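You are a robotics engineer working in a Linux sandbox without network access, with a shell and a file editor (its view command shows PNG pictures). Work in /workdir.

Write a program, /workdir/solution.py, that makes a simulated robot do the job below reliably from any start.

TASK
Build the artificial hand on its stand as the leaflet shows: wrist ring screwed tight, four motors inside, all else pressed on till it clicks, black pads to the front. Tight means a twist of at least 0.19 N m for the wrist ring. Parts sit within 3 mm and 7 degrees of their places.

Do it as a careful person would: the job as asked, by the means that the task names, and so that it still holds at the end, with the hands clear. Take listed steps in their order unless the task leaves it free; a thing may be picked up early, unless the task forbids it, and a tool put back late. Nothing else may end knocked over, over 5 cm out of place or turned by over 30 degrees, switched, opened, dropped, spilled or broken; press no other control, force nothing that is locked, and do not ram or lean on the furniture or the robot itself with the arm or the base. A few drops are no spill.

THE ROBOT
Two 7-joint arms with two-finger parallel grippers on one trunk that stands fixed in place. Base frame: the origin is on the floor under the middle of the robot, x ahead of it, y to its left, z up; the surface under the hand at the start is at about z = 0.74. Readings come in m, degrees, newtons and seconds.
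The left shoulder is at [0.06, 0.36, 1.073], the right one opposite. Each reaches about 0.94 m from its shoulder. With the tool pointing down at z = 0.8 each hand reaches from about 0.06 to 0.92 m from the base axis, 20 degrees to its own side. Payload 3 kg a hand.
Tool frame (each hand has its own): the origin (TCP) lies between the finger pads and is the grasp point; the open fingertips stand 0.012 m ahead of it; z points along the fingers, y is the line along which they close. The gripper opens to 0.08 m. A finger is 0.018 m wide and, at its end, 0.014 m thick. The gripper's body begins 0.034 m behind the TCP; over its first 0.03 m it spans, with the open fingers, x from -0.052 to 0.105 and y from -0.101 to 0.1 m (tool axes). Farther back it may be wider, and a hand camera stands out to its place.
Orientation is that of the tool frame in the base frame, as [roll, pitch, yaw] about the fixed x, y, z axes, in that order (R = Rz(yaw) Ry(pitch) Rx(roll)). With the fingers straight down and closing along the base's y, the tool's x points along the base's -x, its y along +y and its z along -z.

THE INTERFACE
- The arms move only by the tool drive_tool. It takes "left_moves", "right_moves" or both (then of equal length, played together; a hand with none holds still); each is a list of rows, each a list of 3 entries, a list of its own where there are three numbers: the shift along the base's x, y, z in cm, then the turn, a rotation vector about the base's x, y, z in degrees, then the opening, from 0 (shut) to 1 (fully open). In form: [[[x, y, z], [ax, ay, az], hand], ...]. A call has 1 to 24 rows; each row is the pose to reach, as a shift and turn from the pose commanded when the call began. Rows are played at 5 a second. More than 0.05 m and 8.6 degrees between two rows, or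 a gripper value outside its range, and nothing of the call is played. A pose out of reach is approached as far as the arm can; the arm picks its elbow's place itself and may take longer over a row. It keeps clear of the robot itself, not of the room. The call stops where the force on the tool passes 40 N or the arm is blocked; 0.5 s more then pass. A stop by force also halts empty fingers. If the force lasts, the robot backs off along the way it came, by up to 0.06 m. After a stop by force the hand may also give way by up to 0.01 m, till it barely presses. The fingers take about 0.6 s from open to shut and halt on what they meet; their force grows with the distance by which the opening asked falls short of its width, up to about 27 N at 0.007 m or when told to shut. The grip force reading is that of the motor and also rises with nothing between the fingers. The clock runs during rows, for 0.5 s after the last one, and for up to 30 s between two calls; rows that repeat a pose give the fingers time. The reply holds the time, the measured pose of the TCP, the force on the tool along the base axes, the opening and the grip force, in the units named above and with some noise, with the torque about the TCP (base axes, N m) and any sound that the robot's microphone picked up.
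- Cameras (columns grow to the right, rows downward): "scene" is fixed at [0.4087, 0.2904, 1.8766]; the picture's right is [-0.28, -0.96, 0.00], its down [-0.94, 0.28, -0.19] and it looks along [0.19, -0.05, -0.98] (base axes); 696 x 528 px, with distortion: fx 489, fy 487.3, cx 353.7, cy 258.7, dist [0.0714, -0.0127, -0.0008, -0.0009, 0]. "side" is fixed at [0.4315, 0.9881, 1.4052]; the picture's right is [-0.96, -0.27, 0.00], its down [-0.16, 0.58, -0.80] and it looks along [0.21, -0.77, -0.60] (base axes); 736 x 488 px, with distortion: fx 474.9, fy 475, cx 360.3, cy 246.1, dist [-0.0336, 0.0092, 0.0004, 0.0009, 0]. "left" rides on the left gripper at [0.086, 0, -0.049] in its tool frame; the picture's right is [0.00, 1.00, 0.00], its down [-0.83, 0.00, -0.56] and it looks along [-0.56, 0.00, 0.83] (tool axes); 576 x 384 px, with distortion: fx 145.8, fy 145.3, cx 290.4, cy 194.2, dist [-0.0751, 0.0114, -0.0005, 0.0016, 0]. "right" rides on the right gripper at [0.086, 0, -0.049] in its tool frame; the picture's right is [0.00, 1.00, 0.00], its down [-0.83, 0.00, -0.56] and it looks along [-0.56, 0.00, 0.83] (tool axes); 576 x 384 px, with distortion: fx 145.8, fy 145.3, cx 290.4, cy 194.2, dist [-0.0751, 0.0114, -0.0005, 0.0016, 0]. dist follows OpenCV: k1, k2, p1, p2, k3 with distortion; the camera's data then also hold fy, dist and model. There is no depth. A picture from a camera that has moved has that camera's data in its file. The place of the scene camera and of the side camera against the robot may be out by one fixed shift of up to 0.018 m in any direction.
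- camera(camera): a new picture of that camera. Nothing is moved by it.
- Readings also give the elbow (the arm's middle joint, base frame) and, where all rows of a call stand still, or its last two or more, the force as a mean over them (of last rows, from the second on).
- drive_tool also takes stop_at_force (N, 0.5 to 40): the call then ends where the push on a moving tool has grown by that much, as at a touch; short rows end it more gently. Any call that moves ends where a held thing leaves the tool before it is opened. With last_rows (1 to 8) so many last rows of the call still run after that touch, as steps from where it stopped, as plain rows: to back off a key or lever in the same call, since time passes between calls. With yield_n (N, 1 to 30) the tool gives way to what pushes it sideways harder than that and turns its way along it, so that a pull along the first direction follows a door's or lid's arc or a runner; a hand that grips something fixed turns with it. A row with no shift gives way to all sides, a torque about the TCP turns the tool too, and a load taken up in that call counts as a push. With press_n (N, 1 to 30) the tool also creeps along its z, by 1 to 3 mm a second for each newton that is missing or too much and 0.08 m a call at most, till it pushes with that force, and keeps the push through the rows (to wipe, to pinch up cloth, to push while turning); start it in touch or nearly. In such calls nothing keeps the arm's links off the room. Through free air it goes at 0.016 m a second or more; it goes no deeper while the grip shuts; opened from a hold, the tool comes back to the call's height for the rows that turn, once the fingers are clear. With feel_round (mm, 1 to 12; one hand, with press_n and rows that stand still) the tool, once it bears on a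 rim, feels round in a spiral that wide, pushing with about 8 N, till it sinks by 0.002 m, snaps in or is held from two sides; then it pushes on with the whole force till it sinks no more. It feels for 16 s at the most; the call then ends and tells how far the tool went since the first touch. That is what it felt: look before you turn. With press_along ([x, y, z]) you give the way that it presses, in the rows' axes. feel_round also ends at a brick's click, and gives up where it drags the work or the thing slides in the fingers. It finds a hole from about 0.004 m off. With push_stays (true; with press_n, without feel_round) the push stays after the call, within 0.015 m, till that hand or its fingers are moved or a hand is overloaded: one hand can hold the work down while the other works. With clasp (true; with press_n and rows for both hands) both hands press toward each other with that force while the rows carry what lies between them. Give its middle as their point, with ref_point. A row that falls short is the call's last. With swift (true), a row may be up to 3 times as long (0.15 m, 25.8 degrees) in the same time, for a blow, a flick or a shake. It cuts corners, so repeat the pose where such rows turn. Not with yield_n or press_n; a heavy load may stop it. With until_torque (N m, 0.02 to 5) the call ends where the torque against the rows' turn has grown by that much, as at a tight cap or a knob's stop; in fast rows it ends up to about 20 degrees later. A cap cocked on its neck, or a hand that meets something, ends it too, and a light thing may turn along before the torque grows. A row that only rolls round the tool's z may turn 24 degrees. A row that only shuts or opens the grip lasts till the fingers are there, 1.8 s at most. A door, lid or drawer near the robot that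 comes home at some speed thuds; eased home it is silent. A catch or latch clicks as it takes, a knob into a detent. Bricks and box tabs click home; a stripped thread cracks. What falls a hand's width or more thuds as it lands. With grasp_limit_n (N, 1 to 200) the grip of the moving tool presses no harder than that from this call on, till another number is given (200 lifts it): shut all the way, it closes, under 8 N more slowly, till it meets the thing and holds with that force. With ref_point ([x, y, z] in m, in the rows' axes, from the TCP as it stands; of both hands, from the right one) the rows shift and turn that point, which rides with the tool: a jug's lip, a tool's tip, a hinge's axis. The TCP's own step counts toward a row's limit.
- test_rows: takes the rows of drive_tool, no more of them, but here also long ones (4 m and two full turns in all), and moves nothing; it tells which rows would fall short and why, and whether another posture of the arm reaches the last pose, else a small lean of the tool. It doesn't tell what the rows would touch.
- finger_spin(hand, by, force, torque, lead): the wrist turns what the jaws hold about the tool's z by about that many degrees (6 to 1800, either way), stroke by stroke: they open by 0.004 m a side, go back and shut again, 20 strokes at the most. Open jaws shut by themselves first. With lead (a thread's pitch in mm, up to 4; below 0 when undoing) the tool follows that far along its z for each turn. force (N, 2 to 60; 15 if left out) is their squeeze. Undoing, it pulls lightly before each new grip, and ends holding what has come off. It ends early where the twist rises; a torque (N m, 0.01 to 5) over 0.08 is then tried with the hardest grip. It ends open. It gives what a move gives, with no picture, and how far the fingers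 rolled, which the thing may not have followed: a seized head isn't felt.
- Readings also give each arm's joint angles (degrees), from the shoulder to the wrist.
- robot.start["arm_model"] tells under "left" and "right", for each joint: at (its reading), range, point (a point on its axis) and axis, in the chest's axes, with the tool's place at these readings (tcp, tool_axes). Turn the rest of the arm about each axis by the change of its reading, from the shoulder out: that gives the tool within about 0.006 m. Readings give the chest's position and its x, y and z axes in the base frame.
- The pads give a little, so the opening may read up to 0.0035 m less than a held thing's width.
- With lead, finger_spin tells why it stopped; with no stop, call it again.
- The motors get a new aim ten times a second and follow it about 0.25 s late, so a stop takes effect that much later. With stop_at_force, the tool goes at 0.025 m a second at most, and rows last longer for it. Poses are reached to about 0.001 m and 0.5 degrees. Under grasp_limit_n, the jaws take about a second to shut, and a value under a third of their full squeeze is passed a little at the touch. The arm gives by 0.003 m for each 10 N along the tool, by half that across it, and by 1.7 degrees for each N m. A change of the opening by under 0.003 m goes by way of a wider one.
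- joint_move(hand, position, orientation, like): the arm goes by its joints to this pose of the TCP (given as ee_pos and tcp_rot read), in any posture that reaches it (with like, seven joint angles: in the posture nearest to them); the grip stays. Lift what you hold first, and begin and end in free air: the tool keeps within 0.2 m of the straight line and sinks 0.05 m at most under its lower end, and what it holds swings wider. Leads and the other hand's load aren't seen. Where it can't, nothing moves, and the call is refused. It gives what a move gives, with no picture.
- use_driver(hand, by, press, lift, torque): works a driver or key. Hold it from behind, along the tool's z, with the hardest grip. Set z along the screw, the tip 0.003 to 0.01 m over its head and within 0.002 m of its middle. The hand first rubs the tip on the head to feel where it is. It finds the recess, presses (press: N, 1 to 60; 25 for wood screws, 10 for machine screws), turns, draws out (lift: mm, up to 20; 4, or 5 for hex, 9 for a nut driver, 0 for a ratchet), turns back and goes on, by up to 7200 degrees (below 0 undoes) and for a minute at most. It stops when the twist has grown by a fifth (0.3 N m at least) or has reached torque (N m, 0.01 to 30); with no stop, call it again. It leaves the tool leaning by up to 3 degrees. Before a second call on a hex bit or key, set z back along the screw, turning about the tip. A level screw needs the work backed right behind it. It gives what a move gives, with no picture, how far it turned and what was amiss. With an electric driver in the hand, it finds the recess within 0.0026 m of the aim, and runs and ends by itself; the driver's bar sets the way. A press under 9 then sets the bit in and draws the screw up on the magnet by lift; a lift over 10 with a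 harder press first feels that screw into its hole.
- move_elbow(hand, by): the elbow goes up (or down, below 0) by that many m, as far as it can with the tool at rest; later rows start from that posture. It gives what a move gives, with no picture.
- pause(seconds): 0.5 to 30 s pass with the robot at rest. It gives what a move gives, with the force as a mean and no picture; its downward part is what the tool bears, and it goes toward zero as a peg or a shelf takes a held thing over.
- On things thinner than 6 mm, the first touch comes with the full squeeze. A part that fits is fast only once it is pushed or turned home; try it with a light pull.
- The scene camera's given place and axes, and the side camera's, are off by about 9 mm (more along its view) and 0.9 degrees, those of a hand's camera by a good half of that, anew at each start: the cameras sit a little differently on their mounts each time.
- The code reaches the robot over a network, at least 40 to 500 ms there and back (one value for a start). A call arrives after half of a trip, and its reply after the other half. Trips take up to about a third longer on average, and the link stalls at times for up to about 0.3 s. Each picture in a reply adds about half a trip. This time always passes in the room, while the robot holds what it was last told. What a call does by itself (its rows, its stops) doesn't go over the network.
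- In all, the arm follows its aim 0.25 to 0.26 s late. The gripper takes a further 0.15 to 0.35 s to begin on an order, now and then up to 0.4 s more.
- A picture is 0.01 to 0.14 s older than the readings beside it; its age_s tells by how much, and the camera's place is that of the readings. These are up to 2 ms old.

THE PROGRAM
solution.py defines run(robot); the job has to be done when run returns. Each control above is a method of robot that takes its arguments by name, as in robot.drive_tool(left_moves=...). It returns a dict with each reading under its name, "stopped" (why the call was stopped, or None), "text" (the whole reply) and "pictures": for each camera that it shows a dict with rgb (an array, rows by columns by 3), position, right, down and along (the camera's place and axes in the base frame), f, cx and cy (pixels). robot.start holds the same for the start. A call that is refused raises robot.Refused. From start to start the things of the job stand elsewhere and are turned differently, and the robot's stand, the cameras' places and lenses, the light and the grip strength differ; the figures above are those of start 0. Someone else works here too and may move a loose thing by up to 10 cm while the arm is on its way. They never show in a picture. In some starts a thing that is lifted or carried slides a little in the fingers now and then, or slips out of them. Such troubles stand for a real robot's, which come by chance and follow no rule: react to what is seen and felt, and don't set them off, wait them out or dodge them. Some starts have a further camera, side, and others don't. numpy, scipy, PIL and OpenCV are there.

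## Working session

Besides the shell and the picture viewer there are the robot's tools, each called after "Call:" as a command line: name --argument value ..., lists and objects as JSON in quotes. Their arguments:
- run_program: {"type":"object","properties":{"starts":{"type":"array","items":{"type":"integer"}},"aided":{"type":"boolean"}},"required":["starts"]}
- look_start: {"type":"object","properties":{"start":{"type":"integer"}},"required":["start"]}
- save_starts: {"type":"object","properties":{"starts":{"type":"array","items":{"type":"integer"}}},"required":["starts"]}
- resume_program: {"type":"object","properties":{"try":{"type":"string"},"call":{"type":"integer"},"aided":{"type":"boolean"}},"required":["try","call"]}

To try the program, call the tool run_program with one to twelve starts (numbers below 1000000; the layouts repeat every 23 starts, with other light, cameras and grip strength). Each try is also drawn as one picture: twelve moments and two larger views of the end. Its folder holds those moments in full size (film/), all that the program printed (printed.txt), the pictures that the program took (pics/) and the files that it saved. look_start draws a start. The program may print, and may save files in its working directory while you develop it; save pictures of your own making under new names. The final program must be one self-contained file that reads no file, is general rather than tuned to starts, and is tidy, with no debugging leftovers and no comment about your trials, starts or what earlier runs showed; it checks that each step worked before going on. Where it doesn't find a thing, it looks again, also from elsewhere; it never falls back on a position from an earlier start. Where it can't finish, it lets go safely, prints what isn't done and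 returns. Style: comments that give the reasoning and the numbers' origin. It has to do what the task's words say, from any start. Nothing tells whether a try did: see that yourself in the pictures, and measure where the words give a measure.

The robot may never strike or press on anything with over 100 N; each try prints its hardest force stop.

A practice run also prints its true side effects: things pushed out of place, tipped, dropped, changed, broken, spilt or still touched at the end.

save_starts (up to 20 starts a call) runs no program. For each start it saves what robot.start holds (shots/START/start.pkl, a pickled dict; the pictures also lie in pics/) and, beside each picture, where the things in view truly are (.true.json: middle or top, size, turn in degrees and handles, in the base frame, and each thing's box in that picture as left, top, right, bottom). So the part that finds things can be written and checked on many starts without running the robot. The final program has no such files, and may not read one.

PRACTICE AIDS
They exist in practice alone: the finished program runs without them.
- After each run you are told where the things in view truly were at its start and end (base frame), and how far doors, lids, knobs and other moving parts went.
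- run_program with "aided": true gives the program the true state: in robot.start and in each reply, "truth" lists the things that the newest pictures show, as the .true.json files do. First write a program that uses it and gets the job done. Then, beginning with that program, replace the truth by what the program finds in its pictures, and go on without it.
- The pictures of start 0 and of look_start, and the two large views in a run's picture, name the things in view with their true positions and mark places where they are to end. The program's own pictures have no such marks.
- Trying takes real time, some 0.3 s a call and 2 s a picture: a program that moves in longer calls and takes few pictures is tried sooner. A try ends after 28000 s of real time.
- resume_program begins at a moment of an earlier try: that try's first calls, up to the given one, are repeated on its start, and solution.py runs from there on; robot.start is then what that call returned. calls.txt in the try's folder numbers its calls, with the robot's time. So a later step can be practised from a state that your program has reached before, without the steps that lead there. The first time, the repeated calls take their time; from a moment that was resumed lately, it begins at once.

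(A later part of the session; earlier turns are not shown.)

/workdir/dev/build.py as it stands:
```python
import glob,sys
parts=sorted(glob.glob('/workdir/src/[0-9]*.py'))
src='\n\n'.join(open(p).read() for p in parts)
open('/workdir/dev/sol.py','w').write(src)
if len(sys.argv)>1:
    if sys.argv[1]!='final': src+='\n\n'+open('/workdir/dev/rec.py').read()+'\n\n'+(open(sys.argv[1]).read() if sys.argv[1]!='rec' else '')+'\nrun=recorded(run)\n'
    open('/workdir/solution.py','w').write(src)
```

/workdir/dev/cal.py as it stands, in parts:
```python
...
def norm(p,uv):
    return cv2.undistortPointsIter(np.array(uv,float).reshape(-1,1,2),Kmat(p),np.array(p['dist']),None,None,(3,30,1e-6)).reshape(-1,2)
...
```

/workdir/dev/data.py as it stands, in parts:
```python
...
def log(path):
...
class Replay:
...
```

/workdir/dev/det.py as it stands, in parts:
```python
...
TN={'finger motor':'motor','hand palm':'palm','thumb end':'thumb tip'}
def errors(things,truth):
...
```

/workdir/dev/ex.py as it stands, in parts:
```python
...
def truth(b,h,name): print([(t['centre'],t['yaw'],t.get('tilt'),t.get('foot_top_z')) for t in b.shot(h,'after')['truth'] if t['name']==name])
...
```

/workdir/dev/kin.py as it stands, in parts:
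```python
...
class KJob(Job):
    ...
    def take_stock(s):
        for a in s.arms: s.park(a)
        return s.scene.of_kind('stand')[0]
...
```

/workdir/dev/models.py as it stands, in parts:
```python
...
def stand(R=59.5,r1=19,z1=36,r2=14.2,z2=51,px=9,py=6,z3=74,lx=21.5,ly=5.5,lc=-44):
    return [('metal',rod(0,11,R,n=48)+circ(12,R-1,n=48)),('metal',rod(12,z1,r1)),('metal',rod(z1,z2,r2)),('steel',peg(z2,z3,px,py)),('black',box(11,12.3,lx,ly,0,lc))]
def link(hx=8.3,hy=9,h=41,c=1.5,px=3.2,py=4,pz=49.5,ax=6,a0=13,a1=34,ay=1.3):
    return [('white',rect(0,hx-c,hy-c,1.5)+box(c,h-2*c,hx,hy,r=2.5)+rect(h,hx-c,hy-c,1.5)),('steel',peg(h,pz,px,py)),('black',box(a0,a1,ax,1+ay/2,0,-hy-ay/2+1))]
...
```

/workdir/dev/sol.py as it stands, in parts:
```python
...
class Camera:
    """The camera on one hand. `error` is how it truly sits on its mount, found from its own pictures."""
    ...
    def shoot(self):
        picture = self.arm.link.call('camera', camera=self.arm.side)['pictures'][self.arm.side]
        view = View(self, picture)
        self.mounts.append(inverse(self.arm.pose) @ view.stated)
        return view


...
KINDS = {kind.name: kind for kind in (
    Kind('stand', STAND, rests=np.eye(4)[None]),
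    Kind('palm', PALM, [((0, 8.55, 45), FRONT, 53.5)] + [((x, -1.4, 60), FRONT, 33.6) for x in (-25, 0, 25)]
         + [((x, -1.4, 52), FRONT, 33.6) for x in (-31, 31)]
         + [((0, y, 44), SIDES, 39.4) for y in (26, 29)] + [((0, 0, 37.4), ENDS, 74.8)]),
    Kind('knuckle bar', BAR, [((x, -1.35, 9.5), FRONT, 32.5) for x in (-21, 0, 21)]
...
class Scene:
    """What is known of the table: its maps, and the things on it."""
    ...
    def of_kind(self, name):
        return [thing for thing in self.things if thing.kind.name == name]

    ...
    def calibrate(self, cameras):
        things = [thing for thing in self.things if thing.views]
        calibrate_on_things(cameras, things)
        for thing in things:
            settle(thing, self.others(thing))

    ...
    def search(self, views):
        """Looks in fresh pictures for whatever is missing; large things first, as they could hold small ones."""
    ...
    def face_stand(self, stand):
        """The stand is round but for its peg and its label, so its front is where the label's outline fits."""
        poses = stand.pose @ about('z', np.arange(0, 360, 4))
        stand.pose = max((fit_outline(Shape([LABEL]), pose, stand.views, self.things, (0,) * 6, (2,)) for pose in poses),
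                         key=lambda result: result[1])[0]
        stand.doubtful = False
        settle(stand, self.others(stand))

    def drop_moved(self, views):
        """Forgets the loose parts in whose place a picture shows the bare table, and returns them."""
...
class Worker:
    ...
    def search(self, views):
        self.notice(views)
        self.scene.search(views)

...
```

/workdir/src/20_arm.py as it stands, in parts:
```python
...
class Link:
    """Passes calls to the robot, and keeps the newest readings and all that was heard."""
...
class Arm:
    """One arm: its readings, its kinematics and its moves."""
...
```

```bash
cd /workdir; sed -n 250,540p src/70_job.py
```

```text
        """
        move = self.move
        item, = self.scene.evidence([self.cameras[move.arm].shoot()])
        self.check()
        tool = item.view.tool
        slides = np.array([0, -6, -3, 3, 6, 9, 12, 15, 18])[:, None] * MM * unit(tool[2, :3] * [-1, 0, -1])
        pose, _ = refit(item, move.thing.kind, tool @ frame(place=slides) @ move.gripped, self.scene.things,
                        axes=tool[:3, :3], spread=(0.3, 0.5, 0.7, 0.3, 0.3, 0.3), reaches=(3, 2, 2))
        move.thing.pose, move.held = pose, inverse(tool) @ pose

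    def has_room(self, move):
        """Whether the hand can still bring the part to its goal as it holds it now."""
        room = self.planner.room()
        costs, openings = room.rate(move.put[None], np.array([move.width]), np.array([move.span]))
        return np.isfinite(costs + room.reach_costs(move.arm, move.put[None]))[0]

    def let_go(self, rise):
        """Opens, rises clear and enters the part in the scene at its goal."""
        move, self.move = self.move, None
        move.thing.pose, move.thing.views = move.goal, []
        self.scene.things.append(move.thing)
        move.arm.set_fingers(move.put_opening)
        self.withdraw(move.arm, self.planner.entry(move.thing, move.put, move.put_opening), rise)

    def set_down(self):
        move = self.move
        arm = move.arm
        self.planner.shunned.append(move.goal[:3, 3])
        self.travel(arm, move.put, 0.025)
        self.regard_held()
        self.check(arm.go(raised(move.put, 0.012)))
        arm.go(raised(move.put, -6 * MM), 0.003, stop_at_force=TOUCH - 1)
        self.check()
        arm.go(raised(arm.pose, max(arm.push - 1, 0) * 0.3 * MM))  # the arm gives 0.3 mm for each newton
        self.let_go(max(move.thing.shape.radius, 0.03))
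        self.planner.shunned.pop()
        move.thing.cleared = move.cost < NO_WAY_ON
        if lay_flat(move.thing.kind, move.goal)[1] > 1 or any(move.skew):  # it may have dropped anyhow
            self.lose(move.thing)

    def lower_onto(self, step):
        """Brings the part over its place and down till it touches. Returns the tool's pose once it is home."""
        move = self.move
        arm, planned = move.arm, move.goal @ inverse(move.gripped)
        self.aim = arm, planned
        self.travel(arm, move.put, step.depth + 0.011)
        self.regard_held()
        if (distance(move.put, planned) > 3 * MM or angle_between(move.put, planned) > 4) and not self.has_room(move):
            raise Trouble(f'the {step.kind.name} has shifted too far in the fingers')
        home = move.put
        self.check(arm.go(raised(home, step.depth + 0.004)))
        arm.go(raised(home, -1 * MM), 0.004, stop_at_force=TOUCH)
        self.check()
        return home

    def press(self, force, **options):
        self.move.arm.stay(4, press_n=force, press_along=STRAIGHT_DOWN, **options)
        self.check()

    def back_off(self, step, home):
        arm = self.move.arm
        self.check(arm.go(raised(arm.pose, home[2, 3] + step.depth + 0.008 - arm.pose[2, 3]), 0.008))

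    def press_on(self, step):
        """Puts the part in the hand into its place; all but the motors click in there, at about 8 N."""
        def clicked():
            return latches and 'snap' in self.link.sounds[heard:]

        arm, latches, heard = self.move.arm, step.kind.name != 'motor', len(self.link.sounds)
        for _ in range(2):
            home = self.lower_onto(step)
            if not clicked() and arm.pose[2, 3] > home[2, 3] + 4 * MM:
                self.press(5, feel_round=4)
            seated = arm.pose[2, 3] < home[2, 3] + 5 * MM and np.linalg.norm((arm.pose - home)[:2, 3]) < 6 * MM
            for force in (10, 16, 22) if latches else (4,):
                if seated and not clicked():
                    self.press(force)
            if clicked() or seated and not latches and abs(arm.pose[2, 3] - home[2, 3]) < 4 * MM:
                return self.let_go(0.03)
            self.back_off(step, home)
        raise Trouble(f'the {step.kind.name} did not go home')

    def screw_on(self, step):
        """Sets the ring on the thread, which begins 15 mm above its place, and spins it tight."""
        move = self.move
        arm = move.arm
        home, stop = self.lower_onto(step), None
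        for options in ({}, {'feel_round': 3}):
            if arm.pose[2, 3] > home[2, 3] + 10 * MM:
                self.press(4, **options)
        if arm.pose[2, 3] < home[2, 3] + 17 * MM:
            stop = self.spin(1, 0.3)  # a good margin over the 0.19 N m that is asked for
            if 'twist' in stop and self.ring_gap() < 2.5 * MM:
                move.put_opening = 0.07
                return self.let_go(0.05)
            self.spin(-1, 0.6)  # it is cocked, or beside the thread: off with it
            arm.set_fingers(0)
        self.back_off(step, home)
        if stop == '':  # it looks the same both ways up, but upside down it turns on and on
            self.put_aside(move.goal)
            move.thing.pose = move.thing.pose @ shift(*2 * RING.middle) @ about('x', 180)
        raise Trouble('the wrist ring did not screw home')

    def spin(self, way, torque):
        """Turns the ring along its thread of 2 mm pitch. Returns why it stopped."""
        for _ in range(3):  # a call makes three turns, and the thread takes three or four
            stop = self.link.call('finger_spin', hand=self.move.arm.side, by=way * 1500, lead=way * 2, torque=torque, force=15)['stopped']
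            if stop:
                return stop
        return ''

    def ring_gap(self):
        """How far above its place a picture shows the ring."""
        move = self.move
        item, = self.scene.evidence([self.cameras[move.arm].shoot()])
        poses = np.array([raised(move.goal, height * MM) for height in range(0, 16, 3)])
        return (refit(item, move.thing.kind, poses, [], spread=(0.3, 0.3, 2, 0.3, 0.3, 0))[0] - move.goal)[2, 3]

    def put_aside(self, place):
        """After trouble: sets the part in the hand down on a free spot."""
        move = self.move
        picks = np.full((len(self.arms), 1, len(move.thing.kind.grips.costs)), np.inf)
        picks[self.arms.index(move.arm), 0, move.grip] = 0
        move.thing.pose = move.arm.pose @ move.held
        other = self.planner.staging(move.thing, place, self.scene.things, picks=(picks, np.zeros(picks.shape[1:])))
        if other is None:
            raise Trouble(f'there is no place to set the {move.thing.kind.name} down')
        move.goal, move.put_opening, move.cost = other.goal, other.put_opening, other.cost
        self.set_down()


class Job(Builder):
    def __init__(self, robot):
        super().__init__(robot)
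        self.steps, self.done = leaflet_steps(range(4)), 0
        self.origin = None  # the palm's frame on the stand
        self.shoves = 0  # made in this step

    def run(self):
        stand = self.take_stock()
        self.origin = stand.pose @ PALM_ON_STAND
        # Far fingers first: the hand leans towards its shoulder, over the places that are still free.
        shoulder = min((arm.shoulder for arm in self.arms), key=lambda point: np.linalg.norm(point - stand.middle))
        self.steps = leaflet_steps(range(4)[::-1 if (stand.middle - shoulder) @ stand.pose[:3, 0] > 0 else 1])
        for step in self.steps:
            self.carry_out(step)
            self.done += 1

    def carry_out(self, step):
        """Works at a step till it is done. After trouble it clears the hand, looks again and plans anew."""
        place, troubles, searches = self.origin @ step.place, 0, 0
        self.planner.failures, self.scene.suspected, self.shoves = [], [], 0
        for _ in range(60):
            self.aim = None
            try:
                if self.move:
                    self.put_aside(place)
                self.find_lost()
                if not self.candidates(step) and searches < 2:
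                    searches += 1
                    self.find_missing()
                    if not self.candidates(step):  # it may have dropped onto its place; the look before the grip will tell
                        self.scene.things.append(Thing(step.kind, raised(place, 2 * MM)))
                move, final = self.next_move(step, place)
                if isinstance(move, Shove):
                    self.shoves += 1
                    self.shove(move)
                elif self.pick(move):
                    if final:
                        (self.screw_on if step.kind.name == 'wrist ring' else self.press_on)(step)
                        move.thing.built = True
                        return
                    self.set_down()
            except Trouble as trouble:
                print(f'{step.kind.name}: {trouble}')
                self.planner.failures += [self.aim] * bool(self.aim)
                troubles += 1
                if troubles == 12:
                    break
        raise Trouble(f'the {step.kind.name} could not be fitted')

    def candidates(self, step):
        return [thing for thing in self.scene.loose if thing.kind is step.kind]

    def outlook(self, thing):
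        """A part's place, and the things that will stand about when its turn comes; of like parts, the last one's."""
        if thing.kind is self.steps[self.done].kind:
            return self.origin @ self.steps[self.done].place, self.scene.others(thing)
        last = max(k for k, step in enumerate(self.steps) if step.kind is thing.kind)
        coming = [Thing(step.kind, self.origin @ step.place) for step in self.steps[self.done:last]]
        return self.origin @ self.steps[last].place, coming + [other for other in self.scene.things if other not in self.scene.loose]

    def in_the_way(self, thing):
        """Whether a part must be moved now: the spinning fingers would hit it, or the built hand will shut it in."""
        if self.done == 0:
            points = carry(inverse(self.origin) @ thing.pose, thing.kind.skin[0])
            if ((np.linalg.norm(points[:, :2], axis=1) < 0.062) & (points[:, 2] > -0.03)).any():
                return True
        if not thing.cleared:
            picks = self.planner.picks(thing, Room(self.scene.floor, self.outlook(thing)[1]))[0]
            thing.cleared = (picks.min(1) + thing.kind.grips.costs).min() < 5
        return not thing.cleared

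    def next_move(self, step, place):
        """The move to make next, and whether it ends in the step's place."""
        for thing in sorted(self.scene.loose, key=lambda thing: -thing.top):
            if thing.kind is not step.kind and self.in_the_way(thing):
                move = self.staging(thing) or self.unblocking([thing]) or self.skewed_staging(thing) or self.shoving(thing)
                if move:
                    return move, False
                thing.cleared = True
        things = self.candidates(step)
        if not things:
            raise Trouble('none is to be found')
        direct = cheapest(self.planner.direct(thing, place) for thing in things)
        if direct:  # one that has failed twice before is tried from another spot
            tries = sum(arm is direct.arm and distance(tool, direct.pick) < 0.03 for arm, tool in self.planner.failures)
            move = tries > 1 and cheapest(map(self.staging, things), NO_WAY_ON)
            return (move, False) if move else (direct, True)
        move = (cheapest(map(self.staging, things), NO_WAY_ON) or self.unblocking(things, place)
                or cheapest(map(self.skewed_staging, things), NO_WAY_ON) or cheapest(map(self.shoving, things)))
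        if move is None:
            for thing in things:  # it may have been seen wrongly
                self.lose(thing)
            raise Trouble('no way to grip it was found')
        return move, False

    def shoving(self, thing):
        return self.planner.roll(thing) or self.planner.shove(thing, self.outlook(thing)[0]) if self.shoves < 8 else None

    def staging(self, thing, avoided=()):
        return self.planner.staging(thing, *self.outlook(thing), avoided)

    def skewed_staging(self, thing, avoided=()):
        return self.planner.skewed_staging(thing, *self.outlook(thing), avoided)

    def unblocking(self, things, place=None):
        """A move of a neighbour that keeps the hand from some like parts, or from their place."""
        def freedom(*gone):
            """Of the two, fetching and fitting, how many are possible once some neighbours are gone."""
            fetched = any(np.isfinite(self.planner.picks(thing, self.planner.room(thing, *gone))[0].min()) for thing in things)
            fitted = place is None or np.isfinite(self.planner.fits(things[0].kind, place, self.planner.room(*things, *gone))[0].min())
            return int(fetched) + int(fitted)

        def gap(other):
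            return min(np.linalg.norm((other.middle - point)[:2]) for point in points)

        points = [thing.middle for thing in things] + ([] if place is None else [place[:3, 3]])
        near = [other for other in self.scene.loose if other not in things and gap(other) < NEIGHBOURHOOD]
        if freedom(*near) > freedom():
            for other in sorted(near, key=lambda other: (-freedom(other), gap(other))):
                move = self.staging(other, points) or self.skewed_staging(other, points)
                if move:
                    return move
        return None

    def finish(self):
        """Puts down whatever is still in the hand, and takes both hands away."""
        try:
            if self.move:
                self.put_aside(self.origin)
        except Trouble as trouble:
            print(f'Letting go where the part is: {trouble}')
        try:
            if self.move:
                arm = self.move.arm
                arm.go(raised(arm.pose, TABLE + 0.015 - arm.pose[2, 3]), 0.005, stop_at_force=TOUCH)
                self.let_go(0.05)
            for arm in list(self.out):
                self.park(arm)
        except Trouble as trouble:
            print(f'The hands could not be taken away: {trouble}')


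def run(robot):
    job = Job(robot)
    try:
        job.run()
    except Exception as trouble:  # whatever it was, the hands must still let go and clear the table
        print(f'Giving up: {trouble!r}')
    job.finish()
    left = [step.kind.name for step in job.steps[job.done:]]
    print('Not done: ' + ', '.join(left) if left else 'Every part is fitted.')
    if 'pop' in job.link.sounds:
        print('A part was heard to come loose after it had clicked in.')
```

```bash
cd /workdir/dev; export OMP_NUM_THREADS=1; python build.py; cat kin.py | head -150; cat run.py
```

```text
"planner test with a robot that only has kinematics"
from det import *
import traceback
class Fake:
    Refused=Replay.Refused
    def __init__(s,start): s.start=start; s.r=dict(start); s.t=0; s.calls=0; s.notes=[]; s.jm=0
    def joint_move(s,hand,like,position,orientation):
        s.jm+=1; s.r=dict(s.r); s.r.update({hand+'_ee_pos':position,hand+'_tcp_rot':orientation,hand+'_joint angles':like,'stopped':None}); return s.r
    def drive_tool(s,**k):
        side='left' if 'left_moves' in k else 'right'; a=s.job.arms[side=='right']; rows=k[side+'_moves']; P=a.pose
        Q=np.array([frame(rotation(np.radians(r[1]))@P[:3,:3],P[:3,3]+np.array(r[0])/100) for r in rows]); A=np.concatenate([P[None],Q])
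        assert distance(A[1:],A[:-1]).max()<0.0501 and angle_between(A[1:],A[:-1]).max()<8.6 and len(rows)<=24,(distance(A[1:],A[:-1]).max(),angle_between(A[1:],A[:-1]).max())
        s.t+=0.2*len(rows)+0.9; s.calls+=1; s.top=max(getattr(s,'top',0),Q[:,2,3].max()*(s.job.move is not None))
        J,miss=a.track(Q); fl=s.job.planner.room().forearm_lift(a,J)[0].max()
        if miss.max()>4e-3 or flipped(J).any() or fl>0.01: s.notes.append('%s %s miss %.0f flip %d fore %.0f %s'%(side[0],s.job.log[-1][2][:60] if s.job.log else '',miss.max()*1e3,flipped(J).any(),fl*1e3,np.degrees(J[-1]).round()))
        s.r=dict(s.r); s.r.update({side+'_ee_pos':Q[-1,:3,3].tolist(),side+'_tcp_rot':Rotation.from_matrix(Q[-1,:3,:3]).as_euler('xyz',degrees=True).tolist(),side+'_joint angles':np.degrees(J[-1]).tolist(),'stopped':None,side+'_width':max(rows[-1][2]*0.08,s.job.width)})
        return s.r
class NoView:
    def aim(s,t): return t
def desc(m):
    f=lambda T:'%.0f/%.0f'%(lean_and_heading(T)[1],np.degrees(np.linalg.norm(lean_and_heading(T)[0])))
    if isinstance(m,Shove): return f"SHOVE {m.arm.side[0]} {m.thing.kind.name} {m.thing.middle.round(3)} z{np.degrees(np.arccos(m.thing.pose[2,2].clip(-1,1))):.0f} tool {f(m.start)} {m.start[:3,3].round(3)} -> {m.end[:3,3].round(3)} c{m.cost:.1f}"
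    return f"{m.arm.side[0]} {m.thing.kind.name} {m.thing.middle[:2].round(2)} z{np.degrees(np.arccos(m.thing.pose[2,2].clip(-1,1))):.0f} pick {f(m.pick)} o{(m.pick_opening-m.width)*1e3:.0f} put {f(m.put)} o{(m.put_opening-m.width)*1e3:.0f} tcp{(inverse(m.held)[:3,3]*1e3).round()} w{m.width*1e3:.0f} c{m.cost:.1f}{' SKEW'+str(m.skew) if any(m.skew) else ''}"
class KJob(Job):
    width=0
    def take_stock(s):
        for a in s.arms: s.park(a)
        return s.scene.of_kind('stand')[0]
    def confirm(s,t,v): s.width=s.cur.width
    def regard_held(s): pass
    def find_missing(s): s.find_lost()
    def find_lost(s):
        s.lost.clear()
        while s.gone:
            t=s.gone.pop(); t.pose=lay_flat(t.kind,t.pose)[0]; t.pose=raised(t.pose,TABLE-t.foot); t.cleared=False; s.scene.things.append(t)
    def lose(s,t): s.gone.append(t); super().lose(t)
    def shove(s,m):
        super().shove(m); d=(m.end-m.start)[:3,3]; t=m.thing; t.pose=shift(*(d-0.008*unit(d)))@t.pose
        if m.rolling: t.pose=moved_about(t.pose,t.middle,np.r_[0,0,0,np.cross([0,0,1],unit(d))*np.radians(50 if t.pose[2,2]<-0.9 else 30)])
    def press_on(s,step): s.lower_onto(step); s.let_go(0.03)
    screw_on=press_on
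    def let_go(s,r): s.width=0; super().let_go(r)
    def next_move(s,step,place):
        m,f=super().next_move(step,place); s.cur=m; s.log.append((f,m.cost,desc(m)+('' if f or isinstance(m,Shove) else f' -> {m.goal[:2,3].round(2)} z{np.degrees(np.arccos(m.goal[2,2].clip(-1,1))):.0f}'))); return m,f
def sim(st,verbose,tweak=None):
    link,arms,cams,V,sc=cached(st); R=Fake(link.robot.start); j=KJob(R); R.job=j; j.scene=j.planner.scene=sc; j.log=[]; j.gone=[]; j.cur=None; t0=time.time()
    for c in j.cameras.values(): c.shoot=NoView
    for k,n in sc.missing().items():
        P={1:shift(0.58,0.6,TABLE),16:shift(0.752,0.112,0.752)@about('z',177),20:shift(0.771,0.13,0.752)@about('z',115)}[st]; sc.things.append(Thing(k,P@k.rests[0]))
    if tweak: tweak(sc)
    try: j.run(); j.finish()
    except Exception: print(traceback.format_exc()[-300:])
    print(st,'done',j.done,'stagings',sum(not f for f,_,_ in j.log),'worst %.1f'%max([c for f,c,_ in j.log if f]+[0]),'robot s %.0f'%R.t,'calls',R.calls,'cpu %.0f'%(time.time()-t0),'top %.2f'%R.top,'jm',R.jm,*['\n      ! '+n for n in R.notes],flush=True)
    for f,c,d in j.log:
        if verbose>1 or (verbose and not f): print('   ',d)
    return j
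if __name__=='__main__':
    for st in map(int,sys.argv[2:]): sim(st,int(sys.argv[1]))
"loading a full run"
from data import *
def states(path):
    out=[]
    with open(path+'/states.pkl','rb') as f:
        while True:
            try: out.append(pickle.load(f))
            except (EOFError,pickle.UnpicklingError): return out
class Run:
    def __init__(s,tag):
        s.path=sorted(glob.glob(f'/workdir/runs/{tag}*'))[0]; s.L=L=log(s.path); s.S=states(s.path)
        R=Replay(L); s.link=link=Link(R); s.arms={h:Arm(link,h) for h in('left','right')}; s.cams={h:Camera(a) for h,a in s.arms.items()}; s.V={}
        for i,(n,k,r) in enumerate(L):
            if 'left_ee_pos' in r: link.readings=r
            if n=='camera' and k['camera'] in s.cams: R.i=i; s.V[i]=s.cams[k['camera']].shoot()
        if s.S:
            for c,e,col in zip(s.cams.values(),s.S[0]['err'],s.S[0]['col']): c.error=e; c.table_colour=col
    def scene(s,n):
        c=[x for x in s.S if x['n']<=n][-1]; sc=Scene(); sc.things=[Thing(Kind('leaflet',Shape([('any',c['leaf'][0])]),rests=np.eye(4)[None]),c['leaf'][1])]
        for name,P,b in c['things']: t=Thing(KINDS[name],P); t.built=b; sc.things.append(t)
        sc.beyond,sc.top,sc.floor=s.S[0]['maps']; return sc
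    def tool(s,i,h):
        r=s.L[i][2]; return frame(Rotation.from_euler('xyz', r[h+'_tcp_rot'], degrees=True).as_matrix(), r[h+'_ee_pos'])
    def crop(s,i,scale=4,box=(236,170,346,300)):
        im=s.V[i].rgb[box[1]:box[3],box[0]:box[2]]; im=cv2.resize(im,None,fx=scale,fy=scale,interpolation=cv2.INTER_CUBIC); im=np.clip(255*(im/255.)**0.7,0,255).astype(np.uint8)
        cv2.putText(im,str(i),(2,14),0,0.5,(255,255,0),1); return im
```

```bash
cd /workdir/dev; cat build.py dropper.py rec.py det.py; cat tr.sh
```

```text
import glob,sys
parts=sorted(glob.glob('/workdir/src/[0-9]*.py'))
src='\n\n'.join(open(p).read() for p in parts)
open('/workdir/dev/sol.py','w').write(src)
if len(sys.argv)>1:
    if sys.argv[1]!='final': src+='\n\n'+open('/workdir/dev/rec.py').read()+'\n\n'+(open(sys.argv[1]).read() if sys.argv[1]!='rec' else '')+'\nrun=recorded(run)\n'
    open('/workdir/solution.py','w').write(src)
# dev only: lets go of parts in mid-carry, to exercise the recovery
_D={'rng':None,'row':None,'seen':{}}
_P={'palm':0.85,'knuckle bar':0.6,'wrist ring':0.4,'battery':0.5,'thumb link':0.5,'thumb tip':0.5,'motor':0.25,'finger link':0.25,'fingertip':0.25}
_follow=Worker.follow
def _dropping(s,arm,goal,opening,settle=0,drop=0):
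    if _D['rng'] is None: _D['rng']=np.random.default_rng(int(s.link.robot.start['pictures']['left']['rgb'].sum()))
    m=s.move; rng=_D['rng']
    if m and id(m.thing) not in _D['seen'] and (m.thing.kind.name,s.done) not in _D['seen']:
        _D['seen'][m.thing.kind.name,s.done]=1
        if rng.random()<_P[m.thing.kind.name]:
            poses=np.concatenate(s.planner.airspace().route(arm,goal,opening,carry(m.held,m.thing.shape.wire(5*MM))))
            i=int(rng.integers(0,len(poses)+1)); poses=np.concatenate([poses]+[poses[-1:]]*6)[:i+6]
            if len(poses)>22: arm.play(poses[:-22]); poses=poses[-22:]; i=16
            rows=arm.rows(poses)
            for r in rows[max(i-1,0):i+3]: r[2]=min((m.width+0.014)/WIDEST,1)
            s.link.call('drive_tool',**{arm.side+'_moves':rows}); arm.stay()
            tr('DROP',m.thing.kind.name,'at',poses[i][:3,3].round(3),[(t['centre'],t['yaw'],t['tilt']) for t in sorted(_S['truth'],key=lambda t:np.linalg.norm(t['centre']-poses[i][:3,3])) if _TN.get(t['name'],t['name'])==m.thing.kind.name and t['centre'][2]<0.8][:1])
            return s.check()
    _follow(s,arm,goal,opening,settle,drop)
Worker.follow=_dropping
import pickle, time as _time, traceback as _tb
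_T=open('trace.txt','w'); _S={'n':0,'r':None,'truth':[]}
def tr(*a):
    print('%4d %6.1f'%(_S['n'],(_S['r'] or {}).get('time',0)),*a,file=_T,flush=True)
def _slim(r):
    r=dict(r)
    if r.get('pictures'): r['pictures']={k:{**p,'rgb':cv2.imencode('.png',p['rgb'])[1]} for k,p in r['pictures'].items()}
    return r
class Recorder:
    def __init__(s,robot):
        s.r=robot; s.start=robot.start; s.Refused=robot.Refused; s.f=open('log.pkl','wb')
        pickle.dump(('start',{},robot.start),s.f)
    def __getattr__(s,name):
        def call(**k):
            r=getattr(s.r,name)(**k); _S['n']+=1; pickle.dump((name,k,_slim(r)),s.f); s.f.flush()
            if 'left_ee_pos' in r: _S['r']=r
            if r.get('truth'): _S['truth']=r['truth']
            opts={a:b for a,b in k.items() if 'moves' not in a and a!='press_along'}
            opts={a:b for a,b in opts.items() if a not in('like','position','orientation')}
            if name!='camera' and (opts or r.get('stopped') or r.get('heard') or any('reach' in x for x in r)):
                h=k.get('hand') or ('left' if 'left_moves' in k else 'right')
                tr('      .',name[:5],opts,'pos',(np.array(r[h+'_ee_pos'])*1e3).round(1),'F',r[h+'_ft_force'],r.get(h+'_mean force',''),'w %.1f'%(r[h+'_width']*1e3),str(r.get('stopped'))[-60:],r.get('heard',''),[(x,r[x]) for x in r if 'reach' in x or 'went' in x or 'rolled' in x])
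            return r
        return call
_TN={'finger motor':'motor','hand palm':'palm','thumb end':'thumb tip'}
def _true(kind,pose):
    c=[t for t in _S['truth'] if _TN.get(t['name'],t['name'])==kind.name]
    if not c: return ''
    m=carry(pose,kind.shape.middle[None])[0]; t=min(c,key=lambda t:np.linalg.norm(m-t['centre']))
    return 'est-true %s yaw %.1f tilt %.1f/%s'%(((m-t['centre'])*1e3).round(1),wrap(np.degrees(np.arctan2(pose[1,0],pose[0,0]))-t['yaw']),np.degrees(np.arccos(pose[2,2].clip(-1,1))),t['tilt'])
def _vec(M): return np.round(np.r_[M[:3,3]*1e3,np.degrees(rotation_vector(M[:3,:3]))],1)
def _desc(m):
    f=lambda T:'%.0f/%.0f'%(lean_and_heading(T)[1],np.degrees(np.linalg.norm(lean_and_heading(T)[0])))
    if isinstance(m,Shove): return f"SHOVE {m.arm.side[0]} {m.thing.kind.name} {m.thing.middle.round(3)} z{np.degrees(np.arccos(m.thing.pose[2,2].clip(-1,1))):.0f} tool {f(m.start)} {m.start[:3,3].round(3)} -> {m.end[:3,3].round(3)} c{m.cost:.1f}"
    return f"{m.arm.side[0]} {m.thing.kind.name} {m.thing.middle.round(3)} z{np.degrees(np.arccos(m.thing.pose[2,2].clip(-1,1))):.0f} pick {f(m.pick)} o{(m.pick_opening-m.width)*1e3:.0f} put {f(m.put)} o{(m.put_opening-m.width)*1e3:.0f} tcp{(inverse(m.held)[:3,3]*1e3).round()} w{m.width*1e3:.0f} c{m.cost:.1f}{' SKEW'+str(m.skew) if any(m.skew) else ''} -> {m.goal[:3,3].round(3)}"
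def _wrap(cls,name,after=None,before=None):
    f=getattr(cls,name)
    def g(s,*a,**k):
        b=before(s,*a) if before else None
        try: r=f(s,*a,**k)
        except Trouble as t: tr('   !!',name,t); raise
        if after:
            try: after(s,r,b,*a)
            except Exception: tr(_tb.format_exc())
        return r
    setattr(cls,name,g)
def _state(s,tag):
    sc=s.scene; pickle.dump(dict(tag=tag,n=_S['n'],err=[c.error for c in s.cameras.values()],col=[c.table_colour for c in s.cameras.values()],things=[(t.kind.name,t.pose,t.built) for t in sc.things[1:]],leaf=(sc.things[0].shape.pieces[0]/MM,sc.things[0].pose),**({'maps':(sc.beyond,sc.top,sc.floor)} if tag=='stock' else {})),_ST); _ST.flush()
_ST=open('states.pkl','wb')
np.set_printoptions(suppress=True,linewidth=250)
_wrap(Job,'next_move',lambda s,r,b,*a:(tr('MOVE' if r[1] else 'STAGE',_desc(r[0])),_state(s,'move')))
_wrap(Worker,'take_stock',lambda s,r,b:(tr('stock',_vec(r.pose),'missing',[k.name for k in s.scene.missing()]),_state(s,'stock')))
_wrap(Builder,'confirm',lambda s,r,b,t,v:tr('   confirm moved',_vec(inverse(b)@t.pose),_true(t.kind,t.pose)),lambda s,t,v:t.pose)
_wrap(Builder,'pick',lambda s,r,b,m:tr('   picked w %.1f'%(m.arm.width*1e3)))
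_wrap(Builder,'regard_held',lambda s,r,b:tr('   held moved',_vec(inverse(b)@s.move.held),_true(s.move.thing.kind,s.move.arm.pose@s.move.held),'| plan',_true(s.move.thing.kind,s.move.arm.pose@b)),lambda s:s.move.held)
_wrap(Builder,'lower_onto',lambda s,r,b,st:tr('   touch - home',((s.move.arm.pose-r)[:3,3]*1e3).round(1),'home',(r[:3,3]*1e3).round(1)))
_wrap(Builder,'let_go',lambda s,r,b,*a:tr('   let go',_true(b.thing.kind,b.goal)),lambda s,*a:s.move)
_wrap(Scene,'drop_moved',lambda s,r,b,*a:r and tr('   moved:',[(t.kind.name,t.middle.round(3)) for t in r]))
_wrap(Scene,'search',lambda s,r,b,*a:tr('   search found',[(t.kind.name,t.middle.round(3).tolist(),'?'*int(t.doubtful)) for t in s.things if t not in b][:4],'missing',[k.name for k in s.missing()]),lambda s,*a:list(s.things))
for _n in('press_on','screw_on','set_down','put_aside','shove'): _wrap(Builder,_n)
_wrap(Builder,'ring_gap',lambda s,r,b:tr('   ring gap %.1f'%(r*1e3)))
_wrap(Worker,'park',lambda s,r,b,a:tr('   parked',a.side,b,np.degrees(a.joints).round()),lambda s,a:np.degrees(a.joints).round())
_wrap(Worker,'travel')
import resource
def recorded(f):
    def g(robot):
        t=_time.time(); c=_time.process_time()
        try: f(Recorder(robot))
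        except Exception: print(_tb.format_exc())
        print('real s',round(_time.time()-t),'cpu',round(_time.process_time()-c),'robot s',_S['r']['time'],'calls',_S['n'],'MB',resource.getrusage(resource.RUSAGE_SELF).ru_maxrss//1024)
    return g
from data import *
TN={'finger motor':'motor','hand palm':'palm','thumb end':'thumb tip'}
def errors(things,truth):
    out=[]; used=set()
    for t in truth:
        n=TN.get(t['name'],t['name']); c=[x for x in things if x.kind.name==n]
        if not c: out.append(f'MISSING {n}'); continue
        x=min(c,key=lambda x:np.linalg.norm(x.middle-t['centre'])); d=(x.middle-t['centre'])*1e3
        tilt=np.degrees(np.arccos(np.clip(x.pose[2,2],-1,1))); dy=wrap(np.degrees(np.arctan2(x.pose[1,0],x.pose[0,0]))-t['yaw']) if len(x.kind.twins)==1 and tilt<20 else 0
        if np.abs(d).max()>2 or abs(dy)>4 or abs(tilt-t['tilt'])>4: out.append(f"{n} {t['centre']} d{d.round(1)} yaw{dy:.0f} tilt{tilt:.0f}/{t['tilt']}")
    for k in KINDS.values():
        if sum(x.kind is k for x in things)!=k.count: out.append(f'COUNT {k.name}')
    return out
def detect(st):
    link,arms,cams,V,truth=survey(st); sc=Scene(); sc.take_stock(list(cams.values()),V); sc.face_stand(sc.of_kind('stand')[0]); sc.moved=sc.drop_moved(V)
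    out=dict(err=[c.error for c in cams.values()],col=[c.table_colour for c in cams.values()],things=[(t.kind.name,t.pose,[V.index(v) for v in t.views]) for t in sc.things[1:]],leaf=(sc.things[0].shape.pieces[0]/MM,sc.things[0].pose),maps=(sc.beyond,sc.top,sc.floor))
    pickle.dump(out,open(f'/workdir/dev/cache/{st}.pkl','wb'))
    return sc,truth
def cached(st):
    link,arms,cams,V,truth=survey(st); c=pickle.load(open(f'/workdir/dev/cache/{st}.pkl','rb')); sc=Scene()
    for cam,e,col in zip(cams.values(),c['err'],c['col']): cam.error=e; cam.table_colour=col
    sc.things=[Thing(Kind('leaflet',Shape([('any',c['leaf'][0])]),rests=np.eye(4)[None]),c['leaf'][1])]+[Thing(KINDS[n],P,[V[i] for i in vi]) for n,P,vi in c['things']]
    sc.beyond,sc.top,sc.floor=c['maps']
    return link,arms,cams,V,sc
if __name__=='__main__':
    for st in map(int,sys.argv[1:]):
        t0=time.time(); sc,truth=detect(st); T=sc.things[1:]
        S=sc.of_kind('stand')[0].pose
        print(st,round(time.time()-t0),'s stand',(S[:2,3]*1e3).round(1),np.degrees(np.arctan2(S[1,0],S[0,0])).round(1),'doubt',[t.kind.name for t in T if t.doubtful],'moved',[t.kind.name for t in sc.moved],errors(T,truth),flush=True)
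#!/bin/bash
sed -e 's/ose now lies on the row.s line, as far along as the tool got/TOUCH/; s/the left tool went since the first touch/went/; s/the right tool went since the first touch/went/; s/; the commanded pose is now the measured one//; s/stop_at_force/sf/; s/ None//g; s/ \[\]//g; s/      \. drive//; s/est-true/E/g; s/  */ /g' /workdir/runs/$1*/trace.txt | cut -c1-200
```

```bash
cd /workdir/dev; export OMP_NUM_THREADS=1; cat data.py; cat > det2.py <<'EOF'
"replays the first survey of logged runs through the current finder"
from det import *
def first(tag):
    path=sorted(glob.glob(f'/workdir/runs/{tag}*'))[0]; L=log(path)
    R=Replay(L); link=Link(R); arms={h:Arm(link,h) for h in('left','right')}; cams={h:Camera(a) for h,a in arms.items()}; V=[]; truth=[]
    for i,(n,k,r) in enumerate(L):
        if 'left_ee_pos' in r: link.readings=r
        if n=='camera' and k['camera'] in cams:
            R.i=i; V.append(cams[k['camera']].shoot())
            for t in r.get('truth') or []:
                if not any(u['name']==t['name'] and np.linalg.norm(np.array(u['centre'])-t['centre'])<0.003 for u in truth): truth.append(t)
            if len(V)==27: break
    return cams,V,truth
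if __name__=='__main__':
  for tag in sys.argv[1:]:
    t0=time.time(); cams,V,truth=first(tag); sc=Scene(); cs=list(cams.values())
    sc.take_stock(cs,V[:23]); m=sc.drop_moved(V[:23]); stand,=sc.of_kind('stand'); close=V[23:]; stand.views+=close; sc.face_stand(stand); sc.calibrate(cs); m+=sc.drop_moved(close); sc.search(close); T=sc.things[1:]
    print(tag,round(time.time()-t0),'s doubt',[t.kind.name for t in T if t.doubtful],'moved',[t.kind.name for t in m],errors(T,[t for t in truth if TN.get(t['name'],t['name']) in KINDS]),flush=True)
EOF
(python kin.py 0 6 3 > k1.log 2>&1 &) ; python det2.py 030_start52 030_start54; cat k1.log
```

```text
import sys,glob,pickle; sys.path.insert(0,'/workdir/dev')
import numpy as np, cv2
from sheet import sheet
def log(path):
    out=[]
    with open(path if path.endswith('.pkl') else path+'/log.pkl','rb') as f:
        while True:
            try:
                out.append(pickle.load(f))
                for p in (out[-1][2].get('pictures') or {}).values():
                    if p['rgb'].ndim<3: p['rgb']=cv2.imdecode(p['rgb'],1)
            except (EOFError,pickle.UnpicklingError): return out
import sol, time
from sol import *
np.set_printoptions(precision=4,suppress=True,linewidth=200)
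RUNS={int(p.split('start')[-1]):p for p in sorted(glob.glob('/workdir/runs/01[789]_start*'))}
class Replay:
    class Refused(Exception): pass
    def __init__(s,L): s.L=L; s.start=L[0][2]; s.i=1
    def camera(s,camera): return s.L[s.i][2]
def survey(st):
    L=log(RUNS[st]); R=Replay(L); link=Link(R); arms={s:Arm(link,s) for s in('left','right')}; cams={s:Camera(a) for s,a in arms.items()}; V=[]; truth=None
    for i,(n,k,r) in enumerate(L):
        if 'left_ee_pos' in r: link.readings=r
        if n=='camera' and k['camera'] in cams: R.i=i; V.append(cams[k['camera']].shoot())
        if n=='camera' and k['camera']=='scene': truth=r['truth']
    return link,arms,cams,V,truth
def vec(M): return np.round(np.r_[M[:3,3]*1e3,np.degrees(rotation_vector(M[:3,:3]))],2)
SH={'finger motor':MOTOR,'wrist ring':RING,'hand palm':PALM,'knuckle bar':BAR,'finger link':LINK,'fingertip':TIP,'thumb link':THUMB_LINK}
def calibrated(st):
    link,arms,cams,V,truth=survey(st); c=pickle.load(open('/workdir/dev/cal.pkl','rb'))[st]
    for cam,e in zip(cams.values(),c['err']): cam.error=e
    return link,arms,cams,V,truth,c
def scatter(sets,xr,yr,size=480,tag=''):
    im=np.full((size,size,3),255,np.uint8)
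    for x in np.linspace(*xr,8)[1:-1]: u=int((x-xr[0])/(xr[1]-xr[0])*size); im[:,u]=225; cv2.putText(im,'%.2f'%x,(u-14,size-4),0,0.35,(0,0,0),1)
    for y in np.linspace(*yr,8)[1:-1]: v=int((yr[1]-y)/(yr[1]-yr[0])*size); im[v]=225; cv2.putText(im,'%.2f'%y,(2,v),0,0.35,(0,0,0),1)
    for x,y,c in sets:
        u=((x-xr[0])/(xr[1]-xr[0])*size).astype(int); v=((yr[1]-y)/(yr[1]-yr[0])*size).astype(int); ok=(u>=0)&(v>=0)&(u<size)&(v<size); im[v[ok],u[ok]]=c
    cv2.putText(im,tag,(50,14),0,0.5,(0,0,0),1); return im
def overlay(view,items,centre=None,size=200,radius=None,dots=True):
    "items: (shape,pose)"
    sh,P=items[0] if items else (None,None); c=carry(P,sh.middle[None])[0] if centre is None else np.array(centre); r=radius or sh.radius*1.25
    eye=view.pose[:3,3]; z=unit(c-eye); x=unit(np.cross(z,[0,0,1.]) if abs(z[2])<0.995 else -view.pose[:3,0]); y=np.cross(z,x); g=np.linspace(-r,r,size)
    X=c+g[None,:,None]*x+g[:,None,None]*y; uv=view.camera.project(carry(inverse(view.pose),X)).astype(np.float32)
    im=cv2.remap(view.rgb,uv[...,0],uv[...,1],cv2.INTER_CUBIC); im=np.clip(255*(im/255.)**0.7,0,255).astype(np.uint8)
    for sh,P in items if dots else ():
        pts=carry(P,sh.outline(carry(inverse(P),eye[None])[0],r/22)[0]); d=pts-eye; q=eye+d*(np.linalg.norm(c-eye)/(d@z))[:,None]-c
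        for u,v in zip((q@x/r+1)*(size-1)/2,(q@y/r+1)*(size-1)/2): cv2.circle(im,(int(u*8),int(v*8)),5,(0,255,0),-1,cv2.LINE_AA,3)
    return im
030_start52 81 s doubt ['finger link'] moved [] []
030_start54 73 s doubt [] moved [] []
6 done 18 stagings 7 worst 7.2 robot s 610 calls 288 cpu 47 top 1.02 jm 5
3 done 18 stagings 8 worst 3.4 robot s 609 calls 301 cpu 45 top 1.02 jm 0
```

```bash
cd /workdir/dev; export OMP_NUM_THREADS=1; python build.py rec; rm -rf ../src_v4; cp -r ../src ../src_v4; (nohup python det2.py 030_start57 030_start58 030_start60 030_start61 028_start26 028_start31 028_start34 028_start35 028_start37 028_start39 027_start24 027_start30 027_start38 027_start40 027_start46 026_start29 026_start32 026_start36 026_start41 023_start27 023_start28 023_start33 > det2.log 2>&1 &)
```

```text
(no output)
```

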